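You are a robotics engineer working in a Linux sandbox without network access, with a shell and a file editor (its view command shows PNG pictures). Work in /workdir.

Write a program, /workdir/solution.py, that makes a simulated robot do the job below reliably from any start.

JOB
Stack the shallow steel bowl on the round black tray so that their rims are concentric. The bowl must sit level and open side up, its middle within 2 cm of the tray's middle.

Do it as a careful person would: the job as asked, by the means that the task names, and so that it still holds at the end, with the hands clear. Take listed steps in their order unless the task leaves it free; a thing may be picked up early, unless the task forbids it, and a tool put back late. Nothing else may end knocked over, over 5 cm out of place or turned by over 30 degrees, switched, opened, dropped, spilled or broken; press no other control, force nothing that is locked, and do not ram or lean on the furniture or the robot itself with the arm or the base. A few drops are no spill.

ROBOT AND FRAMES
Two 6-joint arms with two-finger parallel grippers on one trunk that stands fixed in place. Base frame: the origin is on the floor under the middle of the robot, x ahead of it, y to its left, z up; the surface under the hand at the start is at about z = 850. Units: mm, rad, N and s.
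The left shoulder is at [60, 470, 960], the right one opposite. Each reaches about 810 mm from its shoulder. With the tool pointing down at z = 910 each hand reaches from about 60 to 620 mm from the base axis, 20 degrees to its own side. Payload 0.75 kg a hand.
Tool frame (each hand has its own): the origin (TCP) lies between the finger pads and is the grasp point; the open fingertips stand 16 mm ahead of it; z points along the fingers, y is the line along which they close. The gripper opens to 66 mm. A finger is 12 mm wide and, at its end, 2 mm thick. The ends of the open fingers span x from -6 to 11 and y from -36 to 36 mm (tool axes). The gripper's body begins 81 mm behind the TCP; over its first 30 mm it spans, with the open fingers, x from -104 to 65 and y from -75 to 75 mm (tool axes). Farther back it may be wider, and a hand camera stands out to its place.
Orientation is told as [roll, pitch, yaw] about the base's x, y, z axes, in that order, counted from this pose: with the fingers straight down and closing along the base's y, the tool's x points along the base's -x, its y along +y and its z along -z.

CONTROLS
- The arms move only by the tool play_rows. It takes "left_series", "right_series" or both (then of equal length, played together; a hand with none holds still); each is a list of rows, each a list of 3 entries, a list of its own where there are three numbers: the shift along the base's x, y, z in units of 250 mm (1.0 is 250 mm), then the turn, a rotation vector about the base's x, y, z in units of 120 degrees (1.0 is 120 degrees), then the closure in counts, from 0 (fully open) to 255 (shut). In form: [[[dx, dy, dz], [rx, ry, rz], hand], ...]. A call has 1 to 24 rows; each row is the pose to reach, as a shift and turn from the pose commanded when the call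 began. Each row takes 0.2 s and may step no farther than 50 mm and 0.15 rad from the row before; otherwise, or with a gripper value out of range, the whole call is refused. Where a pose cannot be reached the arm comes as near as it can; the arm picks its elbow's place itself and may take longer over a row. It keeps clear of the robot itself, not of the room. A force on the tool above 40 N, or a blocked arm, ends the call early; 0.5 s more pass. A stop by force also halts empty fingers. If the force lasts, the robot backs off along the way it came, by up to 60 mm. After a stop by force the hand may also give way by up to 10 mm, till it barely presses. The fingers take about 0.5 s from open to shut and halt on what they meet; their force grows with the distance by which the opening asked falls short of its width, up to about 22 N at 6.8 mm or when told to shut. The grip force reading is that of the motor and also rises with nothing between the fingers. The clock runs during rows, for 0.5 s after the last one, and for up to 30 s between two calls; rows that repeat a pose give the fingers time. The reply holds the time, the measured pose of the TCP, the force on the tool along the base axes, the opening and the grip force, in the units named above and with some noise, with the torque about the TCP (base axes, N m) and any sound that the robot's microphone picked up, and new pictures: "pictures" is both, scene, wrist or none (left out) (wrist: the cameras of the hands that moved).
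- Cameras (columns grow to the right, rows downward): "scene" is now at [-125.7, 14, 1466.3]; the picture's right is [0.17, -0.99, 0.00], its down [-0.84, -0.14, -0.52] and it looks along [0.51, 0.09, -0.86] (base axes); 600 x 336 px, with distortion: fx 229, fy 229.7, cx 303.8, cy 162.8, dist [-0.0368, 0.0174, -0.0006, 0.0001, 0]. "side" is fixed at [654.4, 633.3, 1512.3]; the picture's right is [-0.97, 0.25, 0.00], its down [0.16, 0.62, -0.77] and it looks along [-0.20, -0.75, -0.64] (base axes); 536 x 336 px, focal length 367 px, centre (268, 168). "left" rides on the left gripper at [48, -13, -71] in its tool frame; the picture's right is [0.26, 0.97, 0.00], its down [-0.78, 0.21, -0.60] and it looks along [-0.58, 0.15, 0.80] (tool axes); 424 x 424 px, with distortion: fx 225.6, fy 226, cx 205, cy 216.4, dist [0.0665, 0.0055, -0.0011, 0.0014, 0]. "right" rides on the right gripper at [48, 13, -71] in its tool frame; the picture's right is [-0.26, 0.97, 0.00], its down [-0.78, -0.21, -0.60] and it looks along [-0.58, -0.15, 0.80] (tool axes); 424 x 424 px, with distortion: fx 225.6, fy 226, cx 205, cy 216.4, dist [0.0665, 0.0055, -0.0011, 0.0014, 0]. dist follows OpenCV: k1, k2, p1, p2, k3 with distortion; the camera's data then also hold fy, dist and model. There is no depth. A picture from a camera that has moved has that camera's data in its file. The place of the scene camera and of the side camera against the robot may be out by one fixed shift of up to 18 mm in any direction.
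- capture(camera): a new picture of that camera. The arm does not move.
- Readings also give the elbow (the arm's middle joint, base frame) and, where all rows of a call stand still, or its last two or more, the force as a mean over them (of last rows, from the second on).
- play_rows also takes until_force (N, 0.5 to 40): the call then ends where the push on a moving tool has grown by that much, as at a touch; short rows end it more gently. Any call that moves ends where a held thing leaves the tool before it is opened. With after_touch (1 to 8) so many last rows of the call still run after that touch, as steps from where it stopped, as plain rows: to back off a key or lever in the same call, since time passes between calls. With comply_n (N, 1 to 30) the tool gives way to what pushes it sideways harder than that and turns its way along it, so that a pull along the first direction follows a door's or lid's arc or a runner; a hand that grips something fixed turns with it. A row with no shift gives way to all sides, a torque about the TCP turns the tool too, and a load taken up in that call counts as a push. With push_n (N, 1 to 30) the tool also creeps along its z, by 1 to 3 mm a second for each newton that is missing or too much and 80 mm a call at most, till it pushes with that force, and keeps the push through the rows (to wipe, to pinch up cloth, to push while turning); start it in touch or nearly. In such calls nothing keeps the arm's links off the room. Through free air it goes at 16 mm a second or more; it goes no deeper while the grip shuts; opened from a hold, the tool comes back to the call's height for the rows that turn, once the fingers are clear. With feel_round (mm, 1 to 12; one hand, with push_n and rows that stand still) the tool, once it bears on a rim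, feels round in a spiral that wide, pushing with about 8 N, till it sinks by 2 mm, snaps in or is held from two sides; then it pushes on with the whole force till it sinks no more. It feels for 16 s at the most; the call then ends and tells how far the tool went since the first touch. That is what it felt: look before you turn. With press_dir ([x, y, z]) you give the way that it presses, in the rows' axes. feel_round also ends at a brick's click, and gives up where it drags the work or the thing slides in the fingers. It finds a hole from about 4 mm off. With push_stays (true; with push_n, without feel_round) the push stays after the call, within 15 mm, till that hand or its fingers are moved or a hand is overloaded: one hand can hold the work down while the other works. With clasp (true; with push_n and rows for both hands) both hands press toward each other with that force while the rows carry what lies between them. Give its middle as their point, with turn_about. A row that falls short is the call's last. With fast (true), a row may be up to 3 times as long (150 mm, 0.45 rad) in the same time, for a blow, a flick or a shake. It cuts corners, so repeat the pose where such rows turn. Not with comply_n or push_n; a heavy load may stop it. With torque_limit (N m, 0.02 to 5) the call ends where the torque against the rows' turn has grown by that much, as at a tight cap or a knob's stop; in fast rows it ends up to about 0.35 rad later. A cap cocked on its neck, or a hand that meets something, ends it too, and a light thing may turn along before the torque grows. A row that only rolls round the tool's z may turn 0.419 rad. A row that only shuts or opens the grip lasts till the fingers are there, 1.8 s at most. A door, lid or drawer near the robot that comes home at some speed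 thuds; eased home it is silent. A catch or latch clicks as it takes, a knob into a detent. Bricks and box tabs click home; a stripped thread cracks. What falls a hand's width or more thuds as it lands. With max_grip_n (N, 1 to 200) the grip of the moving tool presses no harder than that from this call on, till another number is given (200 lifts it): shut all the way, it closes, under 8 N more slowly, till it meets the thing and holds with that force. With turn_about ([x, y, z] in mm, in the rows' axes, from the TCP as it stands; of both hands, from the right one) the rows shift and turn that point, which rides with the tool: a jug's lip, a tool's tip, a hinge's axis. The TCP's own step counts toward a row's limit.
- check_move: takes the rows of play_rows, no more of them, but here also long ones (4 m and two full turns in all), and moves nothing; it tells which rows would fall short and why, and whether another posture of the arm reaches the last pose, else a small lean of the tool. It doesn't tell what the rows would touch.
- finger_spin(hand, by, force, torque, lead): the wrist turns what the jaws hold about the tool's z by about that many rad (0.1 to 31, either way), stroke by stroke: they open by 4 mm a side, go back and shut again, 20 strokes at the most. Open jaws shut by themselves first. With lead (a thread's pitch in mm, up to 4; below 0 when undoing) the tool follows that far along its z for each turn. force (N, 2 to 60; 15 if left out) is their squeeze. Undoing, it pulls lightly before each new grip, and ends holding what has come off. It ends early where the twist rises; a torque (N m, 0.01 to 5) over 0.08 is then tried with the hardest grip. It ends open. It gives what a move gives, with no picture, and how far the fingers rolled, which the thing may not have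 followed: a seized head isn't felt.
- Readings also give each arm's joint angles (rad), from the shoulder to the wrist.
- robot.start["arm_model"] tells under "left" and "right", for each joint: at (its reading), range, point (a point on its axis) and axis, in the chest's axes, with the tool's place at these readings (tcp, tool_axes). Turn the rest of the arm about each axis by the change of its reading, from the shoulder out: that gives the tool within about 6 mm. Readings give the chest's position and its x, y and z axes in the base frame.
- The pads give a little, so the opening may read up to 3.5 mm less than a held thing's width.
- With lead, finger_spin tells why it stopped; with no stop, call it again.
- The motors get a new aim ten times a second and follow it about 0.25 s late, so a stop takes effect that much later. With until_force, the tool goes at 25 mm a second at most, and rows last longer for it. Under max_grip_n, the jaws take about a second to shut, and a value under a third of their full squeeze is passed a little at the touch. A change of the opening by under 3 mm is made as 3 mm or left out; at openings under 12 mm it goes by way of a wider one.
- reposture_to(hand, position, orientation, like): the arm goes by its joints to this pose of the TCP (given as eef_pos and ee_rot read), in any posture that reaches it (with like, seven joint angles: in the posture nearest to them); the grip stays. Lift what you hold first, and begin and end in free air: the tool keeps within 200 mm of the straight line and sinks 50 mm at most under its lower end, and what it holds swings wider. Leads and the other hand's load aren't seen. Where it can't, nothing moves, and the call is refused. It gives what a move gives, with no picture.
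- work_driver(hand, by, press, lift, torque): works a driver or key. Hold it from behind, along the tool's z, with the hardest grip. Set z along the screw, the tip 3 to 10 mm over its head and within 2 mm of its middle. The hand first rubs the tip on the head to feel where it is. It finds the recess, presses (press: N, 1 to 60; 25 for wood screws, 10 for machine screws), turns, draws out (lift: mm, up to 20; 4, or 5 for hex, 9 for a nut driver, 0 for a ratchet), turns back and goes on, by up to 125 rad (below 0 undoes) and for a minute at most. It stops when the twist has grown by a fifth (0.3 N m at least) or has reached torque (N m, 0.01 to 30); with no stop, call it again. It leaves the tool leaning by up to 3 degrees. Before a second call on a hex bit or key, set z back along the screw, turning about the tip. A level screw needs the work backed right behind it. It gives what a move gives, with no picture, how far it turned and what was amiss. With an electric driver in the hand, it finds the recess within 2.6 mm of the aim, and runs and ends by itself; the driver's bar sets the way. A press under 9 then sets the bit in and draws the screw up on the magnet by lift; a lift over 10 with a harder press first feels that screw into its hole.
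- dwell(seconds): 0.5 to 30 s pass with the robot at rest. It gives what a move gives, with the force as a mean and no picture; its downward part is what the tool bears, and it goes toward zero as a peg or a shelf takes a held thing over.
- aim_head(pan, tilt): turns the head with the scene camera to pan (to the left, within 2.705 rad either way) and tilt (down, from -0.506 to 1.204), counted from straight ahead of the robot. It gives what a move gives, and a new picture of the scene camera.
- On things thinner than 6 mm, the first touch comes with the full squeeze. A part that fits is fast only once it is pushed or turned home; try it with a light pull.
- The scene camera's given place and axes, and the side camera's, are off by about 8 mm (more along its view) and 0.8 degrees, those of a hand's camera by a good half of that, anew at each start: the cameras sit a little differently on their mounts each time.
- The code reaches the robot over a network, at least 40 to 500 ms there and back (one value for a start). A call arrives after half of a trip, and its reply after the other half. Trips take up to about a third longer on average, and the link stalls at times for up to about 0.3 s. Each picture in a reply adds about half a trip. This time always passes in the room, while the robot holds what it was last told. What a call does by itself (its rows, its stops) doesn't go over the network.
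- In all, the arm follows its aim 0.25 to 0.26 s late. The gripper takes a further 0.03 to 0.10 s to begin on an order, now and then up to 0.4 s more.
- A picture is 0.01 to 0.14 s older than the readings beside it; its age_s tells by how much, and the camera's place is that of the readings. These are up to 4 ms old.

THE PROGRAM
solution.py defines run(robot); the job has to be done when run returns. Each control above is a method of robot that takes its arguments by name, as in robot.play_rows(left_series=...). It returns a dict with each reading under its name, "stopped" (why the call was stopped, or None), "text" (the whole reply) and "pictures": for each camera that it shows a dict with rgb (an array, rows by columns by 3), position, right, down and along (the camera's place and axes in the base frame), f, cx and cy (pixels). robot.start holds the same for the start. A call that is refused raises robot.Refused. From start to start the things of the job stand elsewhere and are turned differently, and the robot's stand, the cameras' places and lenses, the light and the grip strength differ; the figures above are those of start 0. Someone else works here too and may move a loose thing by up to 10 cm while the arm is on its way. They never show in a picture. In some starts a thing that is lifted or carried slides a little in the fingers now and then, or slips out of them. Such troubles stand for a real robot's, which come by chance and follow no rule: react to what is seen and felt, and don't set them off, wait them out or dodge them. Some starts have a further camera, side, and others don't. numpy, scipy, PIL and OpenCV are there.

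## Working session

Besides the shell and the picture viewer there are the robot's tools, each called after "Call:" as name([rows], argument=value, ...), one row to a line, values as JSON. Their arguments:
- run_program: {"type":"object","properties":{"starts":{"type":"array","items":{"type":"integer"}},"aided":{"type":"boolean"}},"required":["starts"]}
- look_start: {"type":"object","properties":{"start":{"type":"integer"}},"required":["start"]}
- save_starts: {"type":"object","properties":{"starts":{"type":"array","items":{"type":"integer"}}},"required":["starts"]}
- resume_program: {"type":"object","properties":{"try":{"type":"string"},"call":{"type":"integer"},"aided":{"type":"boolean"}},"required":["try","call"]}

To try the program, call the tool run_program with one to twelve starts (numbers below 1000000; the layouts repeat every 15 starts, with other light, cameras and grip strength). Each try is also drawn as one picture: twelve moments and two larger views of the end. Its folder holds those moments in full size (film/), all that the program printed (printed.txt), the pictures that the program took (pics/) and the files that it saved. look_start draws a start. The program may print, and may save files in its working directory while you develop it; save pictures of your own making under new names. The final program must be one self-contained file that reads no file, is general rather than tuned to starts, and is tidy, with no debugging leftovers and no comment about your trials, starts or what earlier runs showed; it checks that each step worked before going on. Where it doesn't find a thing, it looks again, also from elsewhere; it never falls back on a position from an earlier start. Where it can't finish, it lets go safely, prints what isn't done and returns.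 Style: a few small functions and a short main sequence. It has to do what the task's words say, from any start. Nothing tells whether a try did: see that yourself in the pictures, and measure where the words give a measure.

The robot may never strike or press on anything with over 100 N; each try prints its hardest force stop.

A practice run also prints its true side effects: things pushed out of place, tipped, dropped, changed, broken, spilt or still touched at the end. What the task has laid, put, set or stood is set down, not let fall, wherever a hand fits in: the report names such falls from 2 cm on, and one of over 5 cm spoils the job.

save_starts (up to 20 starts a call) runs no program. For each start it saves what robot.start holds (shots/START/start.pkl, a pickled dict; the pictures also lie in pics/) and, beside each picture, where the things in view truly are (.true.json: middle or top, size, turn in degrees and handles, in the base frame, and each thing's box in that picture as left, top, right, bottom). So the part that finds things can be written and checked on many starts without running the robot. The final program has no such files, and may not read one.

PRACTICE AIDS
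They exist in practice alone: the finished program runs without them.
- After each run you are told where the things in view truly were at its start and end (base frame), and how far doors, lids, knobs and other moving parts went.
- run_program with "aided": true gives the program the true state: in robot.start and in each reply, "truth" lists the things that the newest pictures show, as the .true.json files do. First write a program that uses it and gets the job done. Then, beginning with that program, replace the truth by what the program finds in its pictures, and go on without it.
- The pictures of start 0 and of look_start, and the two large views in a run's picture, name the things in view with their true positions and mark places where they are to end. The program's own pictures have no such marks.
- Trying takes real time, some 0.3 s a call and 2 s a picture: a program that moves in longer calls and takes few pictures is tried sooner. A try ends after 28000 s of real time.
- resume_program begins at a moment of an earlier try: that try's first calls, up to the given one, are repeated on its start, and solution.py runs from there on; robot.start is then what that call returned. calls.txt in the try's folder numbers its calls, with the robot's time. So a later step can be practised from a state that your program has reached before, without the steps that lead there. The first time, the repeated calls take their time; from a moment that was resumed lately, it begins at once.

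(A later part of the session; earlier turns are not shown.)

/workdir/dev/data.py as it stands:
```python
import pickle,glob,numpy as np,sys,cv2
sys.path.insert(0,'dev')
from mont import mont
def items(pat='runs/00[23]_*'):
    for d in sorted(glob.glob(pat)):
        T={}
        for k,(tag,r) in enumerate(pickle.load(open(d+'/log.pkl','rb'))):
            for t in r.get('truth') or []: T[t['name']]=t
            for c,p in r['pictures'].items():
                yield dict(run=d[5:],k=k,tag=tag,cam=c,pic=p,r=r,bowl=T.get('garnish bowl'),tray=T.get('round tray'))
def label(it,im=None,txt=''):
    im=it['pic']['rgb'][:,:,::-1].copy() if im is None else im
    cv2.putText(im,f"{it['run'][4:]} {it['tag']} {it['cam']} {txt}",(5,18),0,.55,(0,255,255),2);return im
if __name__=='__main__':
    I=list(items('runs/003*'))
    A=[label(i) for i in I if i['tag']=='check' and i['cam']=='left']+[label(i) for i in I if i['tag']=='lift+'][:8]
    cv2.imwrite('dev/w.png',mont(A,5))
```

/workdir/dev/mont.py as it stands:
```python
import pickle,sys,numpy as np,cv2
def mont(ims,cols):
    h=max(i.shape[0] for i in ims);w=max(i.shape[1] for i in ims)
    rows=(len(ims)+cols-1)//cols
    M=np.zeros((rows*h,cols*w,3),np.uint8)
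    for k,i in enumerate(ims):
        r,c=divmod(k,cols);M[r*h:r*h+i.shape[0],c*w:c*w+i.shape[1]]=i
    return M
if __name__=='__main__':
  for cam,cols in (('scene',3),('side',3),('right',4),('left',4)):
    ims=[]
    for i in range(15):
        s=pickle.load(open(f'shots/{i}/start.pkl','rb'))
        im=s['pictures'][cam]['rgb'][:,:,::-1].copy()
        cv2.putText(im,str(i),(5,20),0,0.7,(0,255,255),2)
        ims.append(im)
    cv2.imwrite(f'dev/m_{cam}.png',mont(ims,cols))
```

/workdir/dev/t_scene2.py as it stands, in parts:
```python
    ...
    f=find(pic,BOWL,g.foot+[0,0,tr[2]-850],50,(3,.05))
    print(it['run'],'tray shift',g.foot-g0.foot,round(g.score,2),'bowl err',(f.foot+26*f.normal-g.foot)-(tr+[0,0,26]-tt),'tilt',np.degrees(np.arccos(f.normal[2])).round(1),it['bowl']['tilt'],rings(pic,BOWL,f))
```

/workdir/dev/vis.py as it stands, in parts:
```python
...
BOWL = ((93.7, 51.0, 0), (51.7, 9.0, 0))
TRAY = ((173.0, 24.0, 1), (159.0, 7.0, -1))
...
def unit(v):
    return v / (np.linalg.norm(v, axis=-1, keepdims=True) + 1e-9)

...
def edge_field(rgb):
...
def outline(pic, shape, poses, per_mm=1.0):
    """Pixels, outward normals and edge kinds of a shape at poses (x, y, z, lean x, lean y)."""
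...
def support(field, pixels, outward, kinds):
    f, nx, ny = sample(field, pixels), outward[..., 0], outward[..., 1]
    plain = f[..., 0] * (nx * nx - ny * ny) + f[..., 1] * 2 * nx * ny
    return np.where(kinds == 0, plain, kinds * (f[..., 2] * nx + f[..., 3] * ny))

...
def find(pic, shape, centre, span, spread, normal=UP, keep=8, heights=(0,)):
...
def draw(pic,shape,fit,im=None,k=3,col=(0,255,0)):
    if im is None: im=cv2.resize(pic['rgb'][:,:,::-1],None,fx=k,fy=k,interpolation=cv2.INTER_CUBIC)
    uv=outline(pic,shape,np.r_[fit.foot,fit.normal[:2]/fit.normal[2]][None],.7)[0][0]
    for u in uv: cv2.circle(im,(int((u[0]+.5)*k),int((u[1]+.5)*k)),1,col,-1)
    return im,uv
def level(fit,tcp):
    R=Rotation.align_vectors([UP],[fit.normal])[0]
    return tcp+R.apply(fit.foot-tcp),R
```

```bash
cd /workdir; cat > dev/t_surv.py <<'E'
import sys;sys.path.insert(0,'dev')
from data import *
seen=set();ims=[]
for it in items('runs/003*'):
    if it['cam']=='scene' and it['tag']=='survey' and it['run'] not in seen:
        seen.add(it['run']);ims.append(label(it))
cv2.imwrite('dev/w.png',mont(ims,3))
E
python dev/t_surv.py; ls runs/003_start0 runs/003_start0/*/ | head -80; cat runs/003_start11/printed.txt | cut -c1-190 | head -90
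```

```text
runs/003_start0:
calls.txt
film
film.png
log.pkl
pics
printed.txt
solution.py

runs/003_start0/film/:
00_0s.png
01_8s.png
02_20s.png
03_28s.png
04_38s.png
05_49s.png
06_55s.png
07_67s.png
08_76s.png
09_85s.png
10_97s.png
11_98s.png

runs/003_start0/pics/:
000_left.json
000_left.png
000_right.json
000_right.png
000_scene.json
000_scene.png
000_side.json
000_side.png
004_scene.json
004_scene.png
005_right.json
005_right.png
008_right.json
008_right.png
010_right.json
010_right.png
014_right.json
014_right.png
019_right.json
019_right.png
019_scene.json
019_scene.png
021_right.json
021_right.png
021_scene.json
021_scene.png
031_right.json
031_right.png
033_scene.json
033_scene.png
034_left.json
034_left.png
037_left.json
037_left.png
039_left.json
039_left.png
043_left.json
043_left.png
052_left.json
052_left.png
052_scene.json
052_scene.png
054_left.json
054_left.png
054_scene.json
054_scene.png
064_left.json
064_left.png
067_scene.json
067_scene.png
   truth start [('bowl', [624.0, -170.0, 876.0], 0), ('tray', [544.0, 254.0, 862.0], 0)]
park left t 2.5 at [ 274.3  469.4 1102.4] err [ 4.3 -0.6  2.4] [-0.5  0.5  0.2] F [12.2, -1.4, 6.5] gap 66.0 0.0 None
park right t 4.9 at [ 273.8 -470.5 1102. ] err [ 3.8 -0.5  2. ] [-0.2  0.1  0. ] F [10.7, -0.8, 5.0] gap 66.0 0.0 None
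   truth survey [('bowl', [624.0, -170.0, 876.0], 0), ('tray', [544.0, 254.0, 862.0], 0)]
view right t 10.3 at [ 551.4 -279.5 1046.1] err [-7.2 -1.1 -3.5] [0.6 1.2 0.4] F [-15.2, -5.1, -4.1] gap 66.0 0.2 None
   truth view [('bowl', [624.0, -170.0, 876.0], 0), ('tray', [544.0, 254.0, 862.0], 0)]
pre right t 11.9 at [ 524.9 -224.2  949.9] err [ 2.4 -0.2  5.6] [ 0.3 -0.8  0.2] F [3.5, 0.7, 5.9] gap 49.9 0.1 None
pre+ right t 12.8 at [ 523.3 -222.8  944.6] err [0.8 1.2 0.3] [ 0.2 -0.2 -0.2] F [0.5, -0.5, 4.9] gap 49.9 0.0 None
   truth pre+ [('bowl', [624.0, -170.0, 876.0], 0), ('tray', [544.0, 254.0, 862.0], 0)]
in right t 14.4 at [ 543.  -212.5  885.7] err [-4.3 -1.7 -5.6] [-0.6  0.9 -0.1] F [-14.0, -7.8, 1.6] gap 49.9 0.1 None
in+ right t 15.3 at [ 545.8 -210.5  888. ] err [-1.5  0.3 -3.3] [-0.3  0.2  0.5] F [-9.9, -4.7, 0.8] gap 49.9 0.1 None
   truth in+ [('bowl', [624.0, -170.0, 876.0], 0), ('tray', [544.0, 254.0, 862.0], 0)]
shut right t 17.1 at [ 547.2 -211.6  888.6] err [ 1.4 -1.1  0.6] [-0.1 -0.2 -0.5] F [-11.2, -6.6, 0.9] gap 3.6 32.9 None
lift right t 18.6 at [ 546.4 -211.3  901.2] err [ -0.9  -0.5 -26.1] [-1.3  2.5 -0.1] F [0.9, -0.8, -11.6] gap 3.6 32.9 None
lift+ right t 20.0 at [ 548.4 -208.6  927.1] err [ 1.1  2.2 -0.2] [0.2 0.2 0.4] F [3.2, 1.7, -10.7] gap 3.6 33.0 None
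   truth lift+ [('bowl', [624.0, -162.0, 919.0], 4), ('tray', [544.0, 254.0, 862.0], 0)]
carry right t 21.2 at [ 508.9 -197.2  938.2] err [3.8 0.2 8.9] [ 0.2 -0.9 -0.1] F [18.0, 10.4, -4.6] gap 3.6 33.5 None
carry right t 22.3 at [ 463.  -184.7  931.9] err [-0.5 -0.5  2.6] [ 0.3 -0.  -0.2] F [15.2, 10.7, -3.8] gap 3.6 32.6 None
carry right t 23.5 at [ 423.3 -172.1  932. ] err [ 0.7 -0.9  2.7] [ 0.1  0.1 -0.1] F [14.7, 12.4, -4.2] gap 3.6 33.2 None
carry right t 24.6 at [ 381.9 -158.1  931.4] err [-0.5  0.3  2.1] [ 0.2 -0.2  0.2] F [13.1, 11.6, -4.6] gap 3.6 32.7 None
carry right t 25.8 at [ 343.7 -145.4  930.5] err [0.8 0.1 1.2] [-0.2 -0.2 -0.1] F [12.0, 12.4, -4.2] gap 3.6 33.0 None
over right t 26.7 at [ 340.9 -144.6  929.9] err [-2.   0.9  0.6] [ 0.2  0.2 -0. ] F [10.8, 11.9, -3.5] gap 3.6 33.2 None
   truth over [('bowl', [396.0, -73.0, 921.0], 4), ('tray', [544.0, 254.0, 862.0], 0)]
down20 right t 28.3 at [ 343.4 -145.2  925.5] err [ 0.5  0.3 14.2] [ 1.4 -1.2  0.2] F [0.8, 2.6, 5.1] gap 3.6 32.7 None
down12 right t 29.9 at [ 343.2 -145.6  905.3] err [ 0.3 -0.1  2. ] [ 0.3 -0.4  0.2] F [0.6, 1.5, 5.6] gap 3.6 33.0 None
   truth down12 [('bowl', [398.0, -74.0, 897.0], 4), ('tray', [544.0, 254.0, 862.0], 0)]
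down8 right t 31.1 at [ 343.4 -146.9  898.4] err [ 0.5 -1.4 -0.9] [-0.2  0.1 -0.2] F [0.9, -0.5, 5.3] gap 3.6 32.7 None
down4 right t 32.0 at [ 343.  -145.1  894.6] err [ 0.1  0.4 -0.7] [-0.3  0.2 -0.2] F [0.2, -1.3, 5.1] gap 3.6 32.9 None
down0 right t 33.0 at [ 342.  -144.1  891.8] err [-0.9  1.4  0.5] [ 0.4 -0.2  0.2] F [1.5, 1.8, 5.8] gap 3.6 32.6 None
down-4 right t 33.9 at [ 343.1 -145.8  887.7] err [ 0.2 -0.3  0.4] [-0.1 -0.2  0.3] F [0.8, 0.5, 3.9] gap 3.6 33.2 None
down-8 right t 34.9 at [ 343.4 -145.6  886.5] err [ 0.5 -0.1  3.2] [ 0.2 -0.  -0. ] F [-4.6, -4.2, 7.7] gap 3.6 33.4 None
open right t 36.6 at [ 344.4 -145.   884.7] err [ 1.   0.6 -1.8] [ 0.2  0.  -0. ] F [1.2, 1.5, 5.6] gap 50.9 0.0 None
out right t 38.6 at [ 323.9 -168.7  970.7] err [ -2.   -2.1 -16.8] [-1.7  1.3 -0.1] F [1.1, 1.8, -9.4] gap 50.9 0.0 None
check right t 39.9 at [ 379.7 -201.7 1050.8] err [2.1 2.9 1.2] [0.3 0.3 0.1] F [-0.9, 0.6, -7.9] gap 65.8 0.1 None
   truth check [('bowl', [399.0, -73.0, 876.0], 0), ('tray', [544.0, 254.0, 862.0], 0)]
park right t 44.5 at [ 271.6 -469.6 1109.1] err [1.6 0.4 9.1] [-2.6  1.9  0.2] F [2.7, 0.6, -8.0] gap 65.8 0.1 None
   truth survey [('bowl', [399.0, -73.0, 876.0], 0), ('tray', [544.0, 254.0, 862.0], 0)]
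view left t 48.1 at [ 284.7   -9.7 1046.5] err [-1.6  5.5 -3.1] [ 1.5 -0.4  0.3] F [-6.4, 17.8, -4.9] gap 66.0 0.0 None
   truth view [('bowl', [399.0, -73.0, 876.0], 0), ('tray', [544.0, 254.0, 862.0], 0)]
pre left t 49.7 at [336.6  20.6 949.7] err [-1.5 -4.   5.4] [-0.4 -0.5 -0. ] F [0.8, -3.2, 6.5] gap 49.9 0.0 None
pre+ left t 50.7 at [338.5  23.4 945. ] err [ 0.4 -1.2  0.7] [-0.3  0.1 -0. ] F [0.3, -2.4, 4.9] gap 49.9 0.1 None
   truth pre+ [('bowl', [399.0, -73.0, 876.0], 0), ('tray', [544.0, 254.0, 862.0], 0)]
in left t 52.4 at [349.8   6.7 885.1] err [-3.2  6.  -6.2] [0.6 0.6 0.1] F [-7.9, 14.0, 2.0] gap 49.9 0.1 None
in+ left t 53.4 at [355.7  -0.1 891.5] err [ 2.7 -0.8  0.2] [-0.1 -0.4  0.1] F [-9.1, 16.2, -0.1] gap 49.9 0.0 None
   truth in+ [('bowl', [399.0, -73.0, 876.0], 0), ('tray', [544.0, 254.0, 862.0], 0)]
shut left t 55.0 at [355.   -0.8 890.4] err [-0.7 -0.7 -1.1] [0.1 0.1 0.1] F [-4.9, 8.0, 2.0] gap 2.4 32.9 None
lift left t 56.5 at [351.4   2.6 899.4] err [ -1.6   1.9 -27.9] [ 2.7  1.5 -0.3] F [-0.1, -0.8, -12.5] gap 2.4 32.5 None
lift+ left t 57.9 at [352.7  -0.1 927.2] err [-0.3 -0.8 -0.1] [ 0.3  0.2 -0.2] F [-0.1, -0.3, -11.7] gap 2.4 33.0 None
   truth lift+ [('bowl', [408.0, -70.0, 916.0], 5), ('tray', [544.0, 254.0, 862.0], 0)]
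carry left t 59.0 at [373.5  47.1 938.3] err [ 2.1 -4.1  9. ] [-0.8 -0.5  0.2] F [11.5, -16.7, -2.7] gap 2.4 32.7 None
carry left t 60.2 at [389.6 100.3 932.2] err [ 0.1 -0.5  2.9] [ 0.  -0.3 -0.2] F [12.4, -15.0, -3.2] gap 2.4 33.1 None
carry left t 61.3 at [407.4 149.2 931.8] err [-0.3 -0.2  2.5] [-0.2 -0.2  0. ] F [13.4, -13.4, -3.9] gap 2.4 33.0 None
carry left t 62.5 at [425.8 196.5 929.8] err [-0.3 -0.4  0.5] [-0.2  0.1 -0. ] F [14.4, -11.7, -3.4] gap 2.4 33.0 None
carry left t 63.6 at [444.4 243.3 930.2] err [-0.6 -0.2  0.9] [0.  0.1 0.2] F [15.2, -8.7, -3.9] gap 2.4 32.9 None
carry left t 64.8 at [464.8 289.3 930.1] err [ 0.1 -0.1  0.8] [-0.1  0.1 -0.1] F [17.3, -7.7, -3.2] gap 2.4 33.2 None
over left t 65.7 at [465.5 291.8 928.7] err [ 0.8  2.4 -0.6] [ 0.1 -0.2  0.5] F [16.9, -7.9, -4.3] gap 2.4 33.2 None
   truth over [('bowl', [551.0, 267.0, 917.0], 5), ('tray', [544.0, 254.0, 862.0], 0)]
down20 left t 67.1 at [465.6 288.7 926.8] err [ 0.9 -0.7 11.5] [-0.7 -1.3 -0.1] F [6.7, -3.4, 2.4] gap 2.4 33.2 None
down12 left t 68.7 at [464.6 288.4 914.1] err [-0.1 -1.   6.8] [-0.5 -0.8 -0.3] F [0.8, -2.3, 5.9] gap 2.4 33.3 None
   truth down12 [('bowl', [551.0, 262.0, 903.0], 5), ('tray', [544.0, 254.0, 862.0], 0)]
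down8 left t 69.9 at [464.3 289.9 901.8] err [-0.4  0.5 -1.5] [0.2 0.1 0.2] F [-3.2, 2.0, 2.2] gap 2.4 32.6 None
down4 left t 70.8 at [464.9 289.1 900.1] err [ 0.2 -0.3  0.8] [ 0.  -0.2 -0.1] F [1.2, -2.8, 5.0] gap 2.4 33.0 None
down0 left t 71.9 at [464.  289.3 895.8] err [-0.7 -0.1  0.5] [ 0.  -0.2 -0.3] F [-8.1, 1.7, 2.1] gap 2.4 32.4 None
down-4 left t 72.9 at [465.  288.7 894.3] err [ 0.3 -0.7  3. ] [-0.3 -0.3 -0.1] F [-8.9, 2.3, 7.4] gap 2.4 32.8 None
down-8 left t 74.1 at [467.7 287.7 892.6] err [ 3.  -1.7  5.3] [-0.3 -1.  -0.1] F [-7.0, 2.7, 9.7] gap 2.4 32.6 None
open left t 75.8 at [465.5 289.  885.5] err [-2.2  1.3 -7.1] [0.3 1.  0.3] F [1.9, -1.1, 6.3] gap 50.4 0.1 None
out left t 77.8 at [438.2 301.3 970.4] err [ -1.6   1.  -18.1] [ 0.9  2.1 -0. ] F [1.8, -0.4, -10.3] gap 50.4 0.0 None
check left t 79.4 at [ 422.   238.2 1053.3] err [ 3.7 -0.7 -0.3] [0.5 0.2 0.3] F [1.1, 0.9, -9.1] gap 65.5 0.0 None
   truth check [('bowl', [556.0, 260.0, 880.0], 0), ('tray', [544.0, 254.0, 862.0], 0)]
park left t 82.2 at [ 272.   469.  1112.8] err [ 2.  -1.  12.8] [-3.   2.2  0.1] F [4.8, -1.7, -5.0] gap 65.5 0.1 None
   truth survey [('bowl', [556.0, 260.0, 880.0], 0), ('tray', [544.0, 254.0, 862.0], 0)]
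```

View /workdir/dev/w.png

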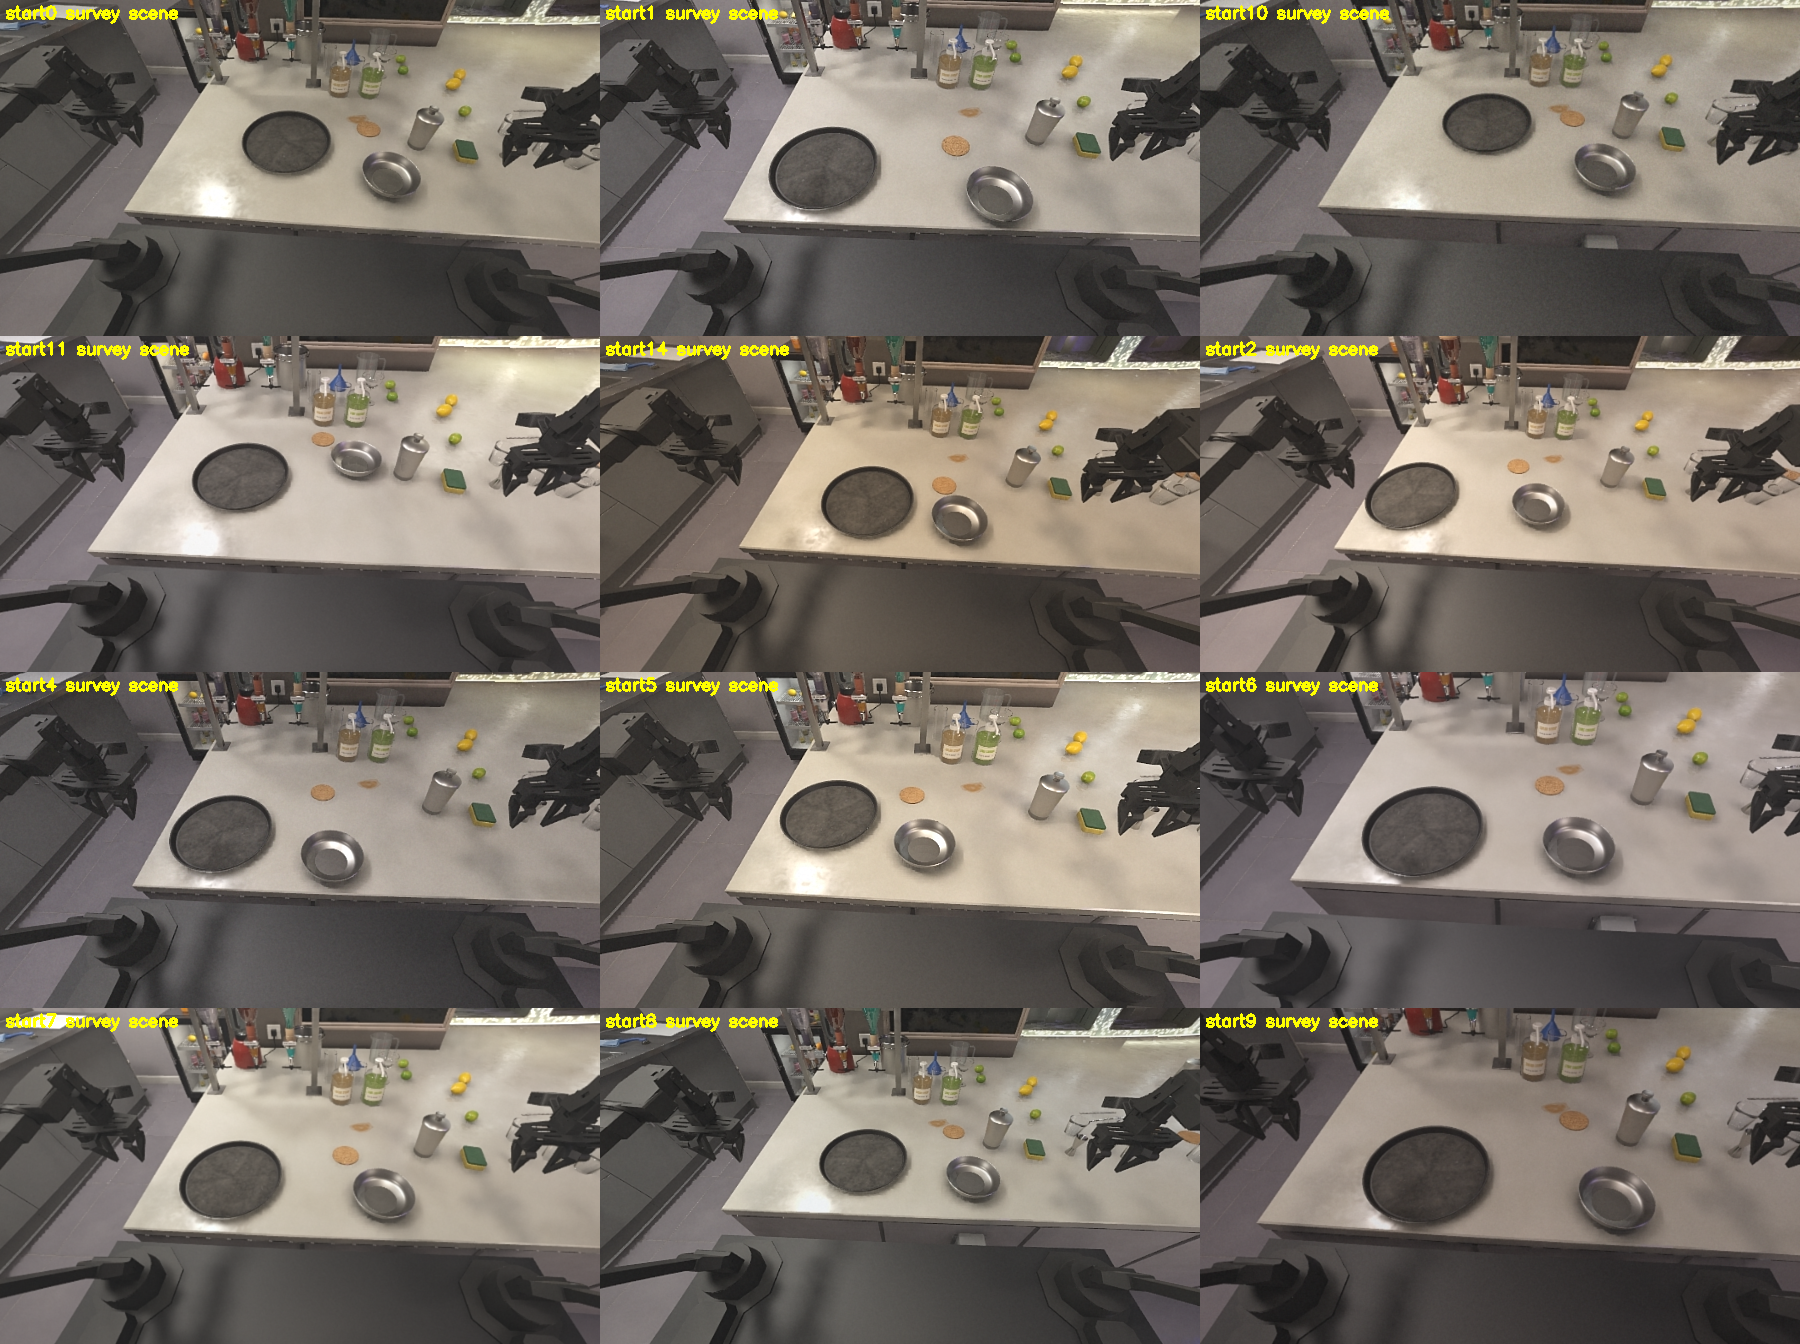

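```bash
cd /workdir; cat > dev/t_over.py <<'E'
import sys;sys.path.insert(0,'dev')
from vis import *
from data import *
np.set_printoptions(precision=1,suppress=True,linewidth=170)
DOWN=Rotation.from_euler('y',np.pi);T=np.radians(28)
ims=[]
for it in items('runs/003*'):
    if it['cam']=='left' and it['tag'] in('over',):
        pic=it['pic'];r=it['r'];tt=np.array(it['tray']['centre'])-[0,0,12]
        g=find(pic,TRAY,tt+[15,-15,0],60,(12,.07),heights=(-14,0,14),keep=12)
        p=np.array(r['left_eef_pos']);R=Rotation.from_euler('xyz',r['left_ee_rot'])*DOWN
        x,y,z=R.as_matrix().T; u=unit(z*[1,1,0]); s=np.sign(y@u)
        u=z*np.sin(T)+s*y*np.cos(T); ez=-z*np.cos(T)+s*y*np.sin(T)
        c=p+92*u-25*ez-11*z
        d=c-g.foot;Rl=level(g,p)[1]
        print(it['run'],round(g.score,2),'lean',np.degrees(Rl.as_rotvec()),'est',Rl.apply(d),'true',np.array(it['bowl']['centre'])-tt,it['bowl']['tilt'])
        ims.append(label(it,draw(pic,TRAY,g,k=1)[0]))
cv2.imwrite('dev/w.png',mont(ims,4))
E
python dev/t_over.py
```

```text
003_start0 0.11 lean [-0.7  4.2  0. ] est [  5.8 -10.7  79.5] true [ -6. -14.  70.] 4
003_start1 0.1 lean [ 1.7 -1.4  0. ] est [-72.   77.6  57.1] true [-2.  2. 62.] 0
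003_start10 0.05 lean [ 2.1 -1.9  0. ] est [-68.6 -34.6  60.3] true [ 6.  5. 69.] 5
003_start11 0.07 lean [-0.1 -2.4  0. ] est [ 0.4  3.7 62.2] true [ 7. 13. 67.] 5
003_start14 0.09 lean [ 3.1 -2.4  0. ] est [-75.3  97.1  65. ] true [-1. -6. 68.] 4
003_start2 0.06 lean [-2.  -1.7  0. ] est [-82.   52.1  34.8] true [ 2.  3. 69.] 4
003_start4 0.12 lean [3.8 9.4 0. ] est [ 17.4 -21.7  71. ] true [ 1. -3. 66.] 2
003_start5 0.12 lean [-1.2  0.9  0. ] est [-72.1  66.9  53.5] true [ 3.  1. 74.] 3
003_start6 0.09 lean [-1.1  3.3  0. ] est [  6.5 -17.6  87.2] true [ 4. -2. 72.] 4
003_start7 0.08 lean [-4.1 -1.8  0. ] est [-95.3  19.5  81.1] true [ 1. -5. 72.] 5
003_start8 0.06 lean [ 5.1 -3.   0. ] est [-65.1  18.2  67.6] true [ 2.  4. 71.] 3
003_start9 0.07 lean [5.7 3.8 0. ] est [-97.3  18.3  79.5] true [ 1.  1. 72.] 4
```

View /workdir/dev/w.png

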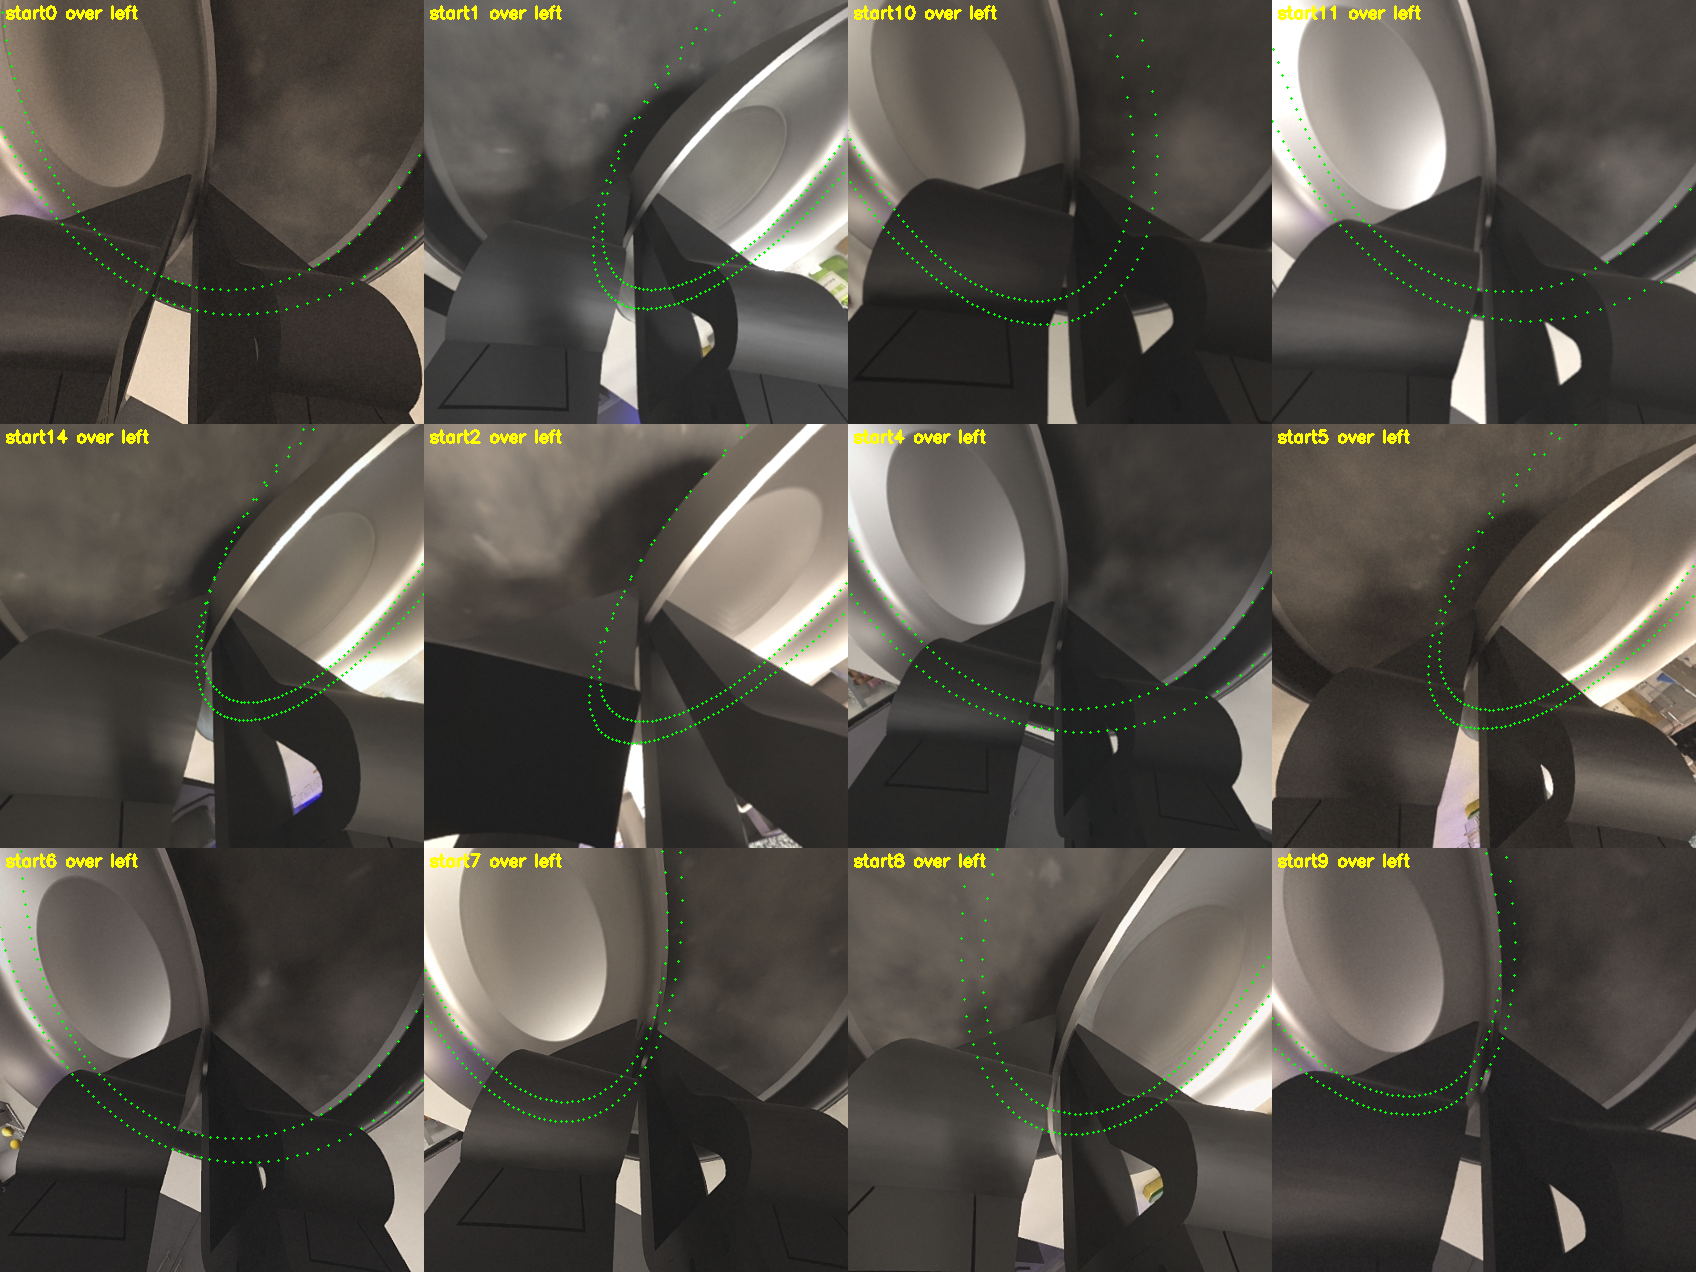

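```bash
cd /workdir; cat > dev/t_chk.py <<'E'
import sys;sys.path.insert(0,'dev')
from vis import *
from data import *
np.set_printoptions(precision=1,suppress=True,linewidth=170)
ims=[]
for it in items('runs/003*'):
    if it['cam']=='left' and it['tag'] in('check',):
        pic=it['pic'];r=it['r'];tt=np.array(it['tray']['centre'])-[0,0,12];tb=np.array(it['bowl']['centre'])-[0,0,26]
        p=np.array(r['left_eef_pos'])
        g=find(pic,TRAY,tt+[15,-15,0],120,(15,.07),heights=(-14,0,14))
        f=find(pic,BOWL,tt+[15,-15,0],120,(15,.07),heights=(-14,0,14))
        gl,Rg=level(g,p);fl,Rf=level(f,p)
        print(it['run'],round(g.score,2),round(f.score,2),'lean',np.degrees(Rg.as_rotvec())[:2],np.degrees(Rf.as_rotvec())[:2],'true err',(tb-tt)[:2],'if aimed at wrist tray',(tb-tt+gl-tt), 'bowl-cmd',fl-tt,'raw',f.foot-tt)
        ims.append(label(it,draw(pic,BOWL,f,draw(pic,TRAY,g,k=1)[0],k=1)[0]))
cv2.imwrite('dev/w.png',mont(ims,4))
E
python dev/t_chk.py
```

```text
003_start0 0.57 0.56 lean [ 0.2 -0.9] [ 0.4 -0.5] true err [ -1. -18.] if aimed at wrist tray [  2.1 -12.6   6.9] bowl-cmd [  1.8 -11.7   5.9] raw [ -0.1 -13.    4.9]
003_start1 0.54 0.59 lean [-0.8  2.9] [-0.5  2.8] true err [ 4. -3.] if aimed at wrist tray [ 3.2 -5.4  8.1] bowl-cmd [ 2.8 -4.   8.5] raw [12.6 -2.1 11.2]
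003_start10 0.58 0.57 lean [-0.2  0.1] [-0.6  0.8] true err [8. 3.] if aimed at wrist tray [ 3.5 -1.6  3.1] bowl-cmd [ 0.5 -2.9  1.9] raw [ 3.6 -0.8  3.7]
003_start11 0.57 0.54 lean [-2.5  1.5] [-2.5  1.8] true err [12.  6.] if aimed at wrist tray [8.9 0.8 4.6] bowl-cmd [ 7.8 -0.2  4.8] raw [14.   8.3  9.8]
003_start14 0.49 0.57 lean [1.6 0.1] [2.1 0.1] true err [  0. -14.] if aimed at wrist tray [-2.9 -9.8  9.5] bowl-cmd [-3.5 -8.5  8.7] raw [ -3.2 -15.7  13.6]
003_start2 0.44 0.55 lean [-3.3 -2.1] [-3.2 -1.6] true err [8. 4.] if aimed at wrist tray [-2.8 14.7 12.4] bowl-cmd [-4.7 15.2 12.4] raw [-10.3  26.3   6.5]
003_start4 0.6 0.53 lean [ 2.3 -1.7] [ 2.2 -0.8] true err [ 5. -8.] if aimed at wrist tray [ 5.2  2.  -1.5] bowl-cmd [ 4.   1.6 -4.1] raw [ 1.  -6.7 -6.6]
003_start5 0.52 0.56 lean [-2.4  0.8] [-2.3  0.7] true err [6. 0.] if aimed at wrist tray [ 0.7 -7.6  3.7] bowl-cmd [ 0.5 -7.   4.8] raw [2.9 1.1 1.9]
003_start6 0.65 0.54 lean [ 0.4 -2.6] [ 0.2 -2.4] true err [ 6. -5.] if aimed at wrist tray [10.1  8.9 -3.2] bowl-cmd [ 9.9  8.5 -3.6] raw [ 0.9  7.8 -9.2]
003_start7 0.65 0.5 lean [-1.9 -0.2] [-1.9  0.3] true err [ 7. -7.] if aimed at wrist tray [ 9.5  0.7 -2.4] bowl-cmd [ 8.6  0.2 -4.2] raw [ 9.8  7.2 -2.9]
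003_start8 0.53 0.56 lean [ 3.  -0.7] [ 3.8 -0.1] true err [2. 0.] if aimed at wrist tray [ 6.9 -1.  11.8] bowl-cmd [ 2.4  4.8 10.4] raw [ 1.9 -8.  17.6]
003_start9 0.59 0.55 lean [-0.3 -0.2] [-0.4  0.2] true err [ 6. -3.] if aimed at wrist tray [ 3.7 -0.3  8. ] bowl-cmd [ 2.7 -0.8  7. ] raw [3.3 0.7 7.3]
```

View /workdir/dev/w.png

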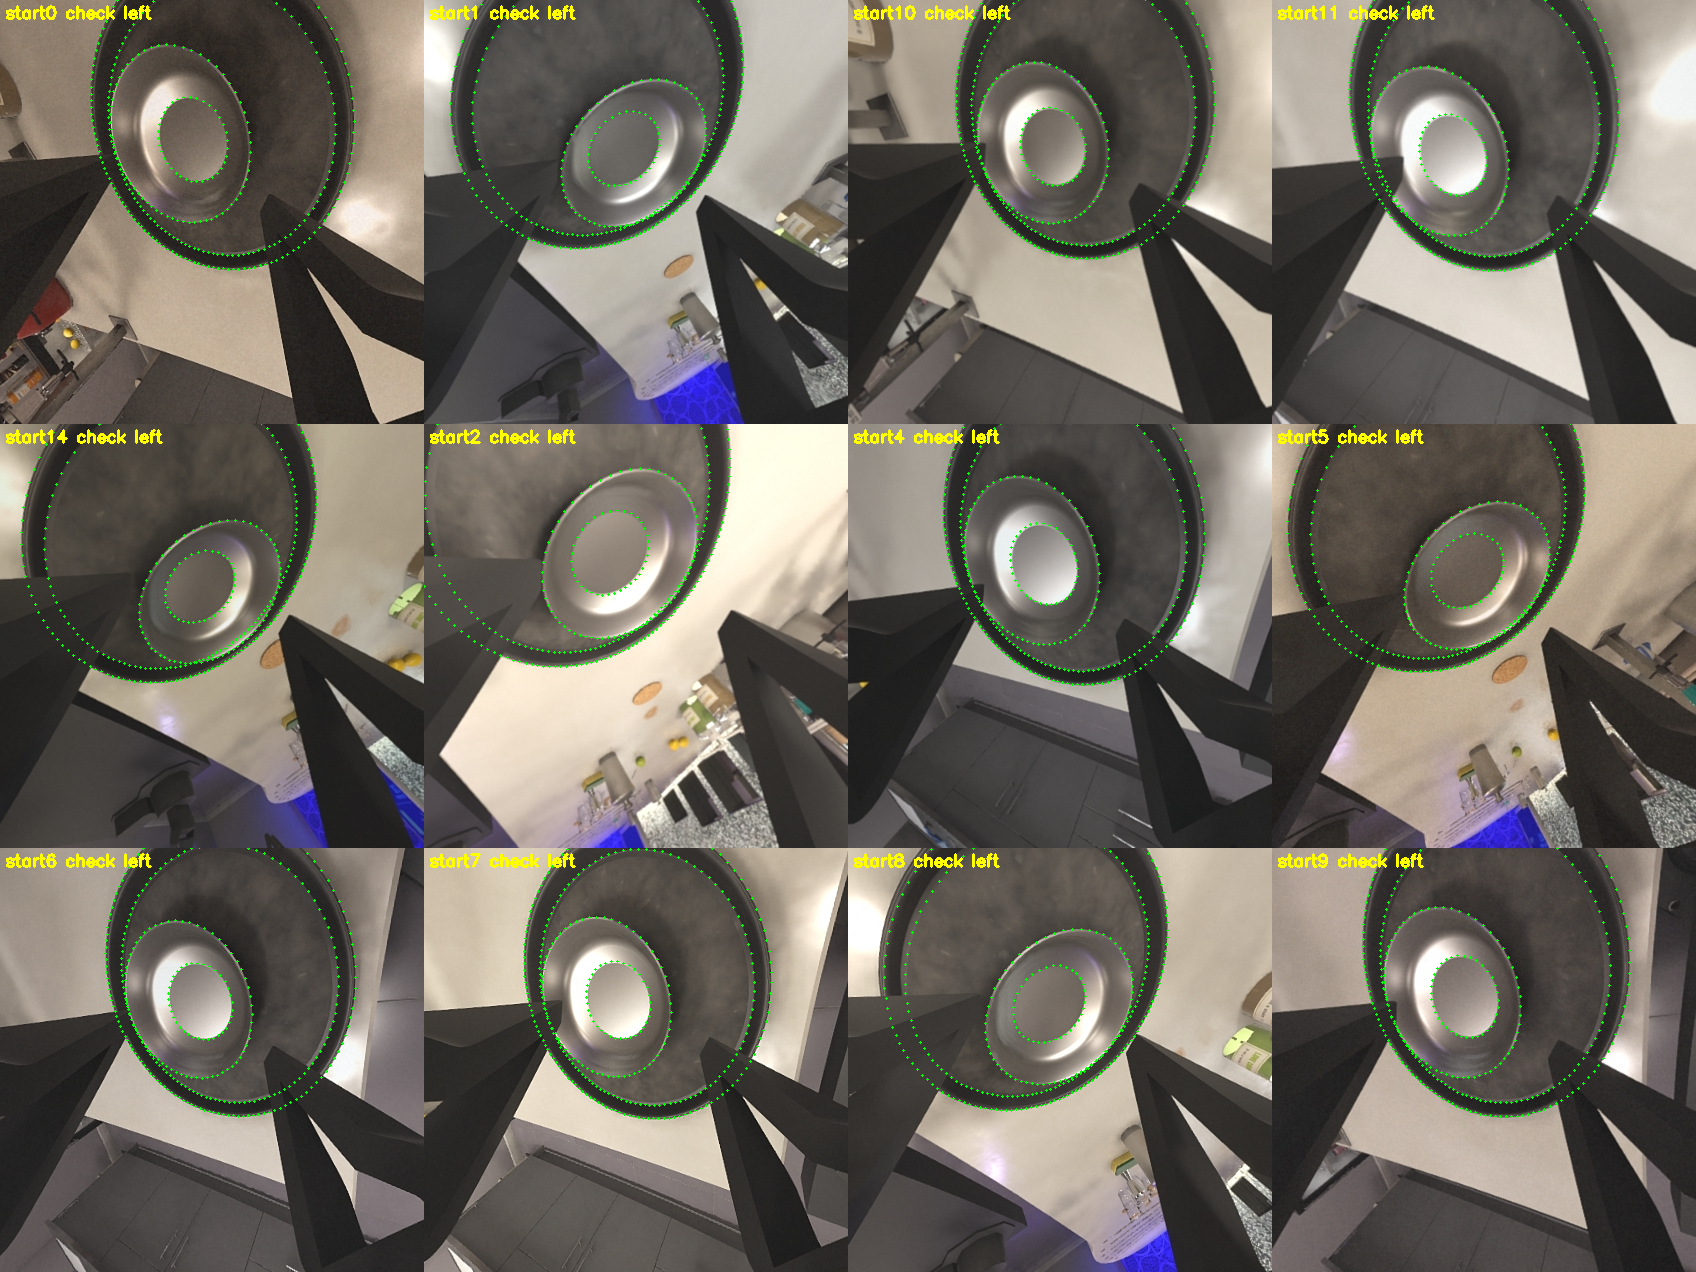

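```bash
cd /workdir; cat > dev/t_held.py <<'E'
import sys,time;sys.path.insert(0,'dev')
from vis import *
from data import *
np.set_printoptions(precision=2,suppress=True,linewidth=170)
def rings(pic,shape,f):
    F=edge_field(pic['rgb']);pose=np.r_[f.foot,f.normal[:2]/f.normal[2]][None]
    return np.array([support(F,*outline(pic,(s,),pose)).mean() for s in shape])
ims=[]
for it in items('runs/003*'):
    if it['cam']!='scene' or it['tag'] not in('survey','down12'): continue
    tr=np.array(it['bowl']['centre'])-[0,0,26];tt=np.array(it['tray']['centre'])-[0,0,12];pic=it['pic']
    if it['tag']=='survey': g0=find(pic,TRAY,tt,60,(8,.01));continue
    if np.linalg.norm(tr-tt)>80: continue
    g=find(pic,TRAY,g0.foot,120,(2,.003),normal=g0.normal)
    fs=[find(pic,BOWL,g.foot+[0,0,tr[2]-850],50,(3,.05),normal=unit(g.normal+[a,b,0])) for a in(-.07,0,.07) for b in(-.07,0,.07)]
    f=max(fs,key=lambda f:f.score)
    print(it['run'][4:],g.score.round(2),'bowl err',((f.foot+26*f.normal-g.foot)-(tr+[0,0,26]-tt)).round(1),((fs[4].foot+26*fs[4].normal-g.foot)-(tr+[0,0,26]-tt)).round(1),'tilt',np.degrees(np.arccos(f.normal@g.normal)).round(1),it['bowl']['tilt'],rings(pic,BOWL,f))
    im,uv=draw(pic,TRAY,g,k=4);draw(pic,BOWL,f,im,k=4);c=(uv.mean(0)*4).astype(int)
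    ims.append(label(it,cv2.getRectSubPix(im,(480,400),(int(c[0]),int(c[1])))))
cv2.imwrite('dev/w.png',mont(ims,4))
E
python dev/t_held.py
```

```text
start0 0.33 bowl err [-0.4 -2.5  0.1] [-2.3 -3.5  0.4] tilt 4.1 4 [0.35 0.45]
start1 0.47 bowl err [-0.1 -1.8  0.2] [-0.1 -1.8  0.2] tilt 1.3 0 [0.32 0.42]
start10 0.32 bowl err [ 2.8 -2.1 -0.2] [ 5.  -0.6 -0.1] tilt 4.7 5 [0.26 0.3 ]
start11 0.34 bowl err [ 1.1  1.1 -0.3] [1.2 2.6 0. ] tilt 5.2 5 [0.29 0.4 ]
start14 0.44 bowl err [-0.1 -1.1 -0. ] [6.  2.8 0.1] tilt 6.6 5 [0.34 0.56]
start2 0.33 bowl err [-0.1  1.3  0.2] [ 22.1 -17.    0. ] tilt 5.4 4 [0.29 0.18]
start4 0.41 bowl err [-1.3 -1.4  0. ] [-0.6 -1.5  0.3] tilt 3.6 2 [0.37 0.58]
start5 0.34 bowl err [ 4.1  5.1 -0. ] [ 1.5 -0.1  0.3] tilt 5.3 3 [0.32 0.21]
start6 0.38 bowl err [ 0.  -0.7 -0. ] [ 0.2 -1.1  0.4] tilt 4.2 4 [0.37 0.59]
start7 0.36 bowl err [ 1.2 -1.7  0.1] [17.4 -5.9  0.1] tilt 5.6 5 [0.33 0.49]
start8 0.35 bowl err [-0.6  0.4 -0.1] [ 0.9 -0.3  0.2] tilt 5.2 4 [0.33 0.39]
start9 0.38 bowl err [-1.4 -2.2  0.1] [-1.6 -2.6  0.5] tilt 4.7 4 [0.46 0.58]
```

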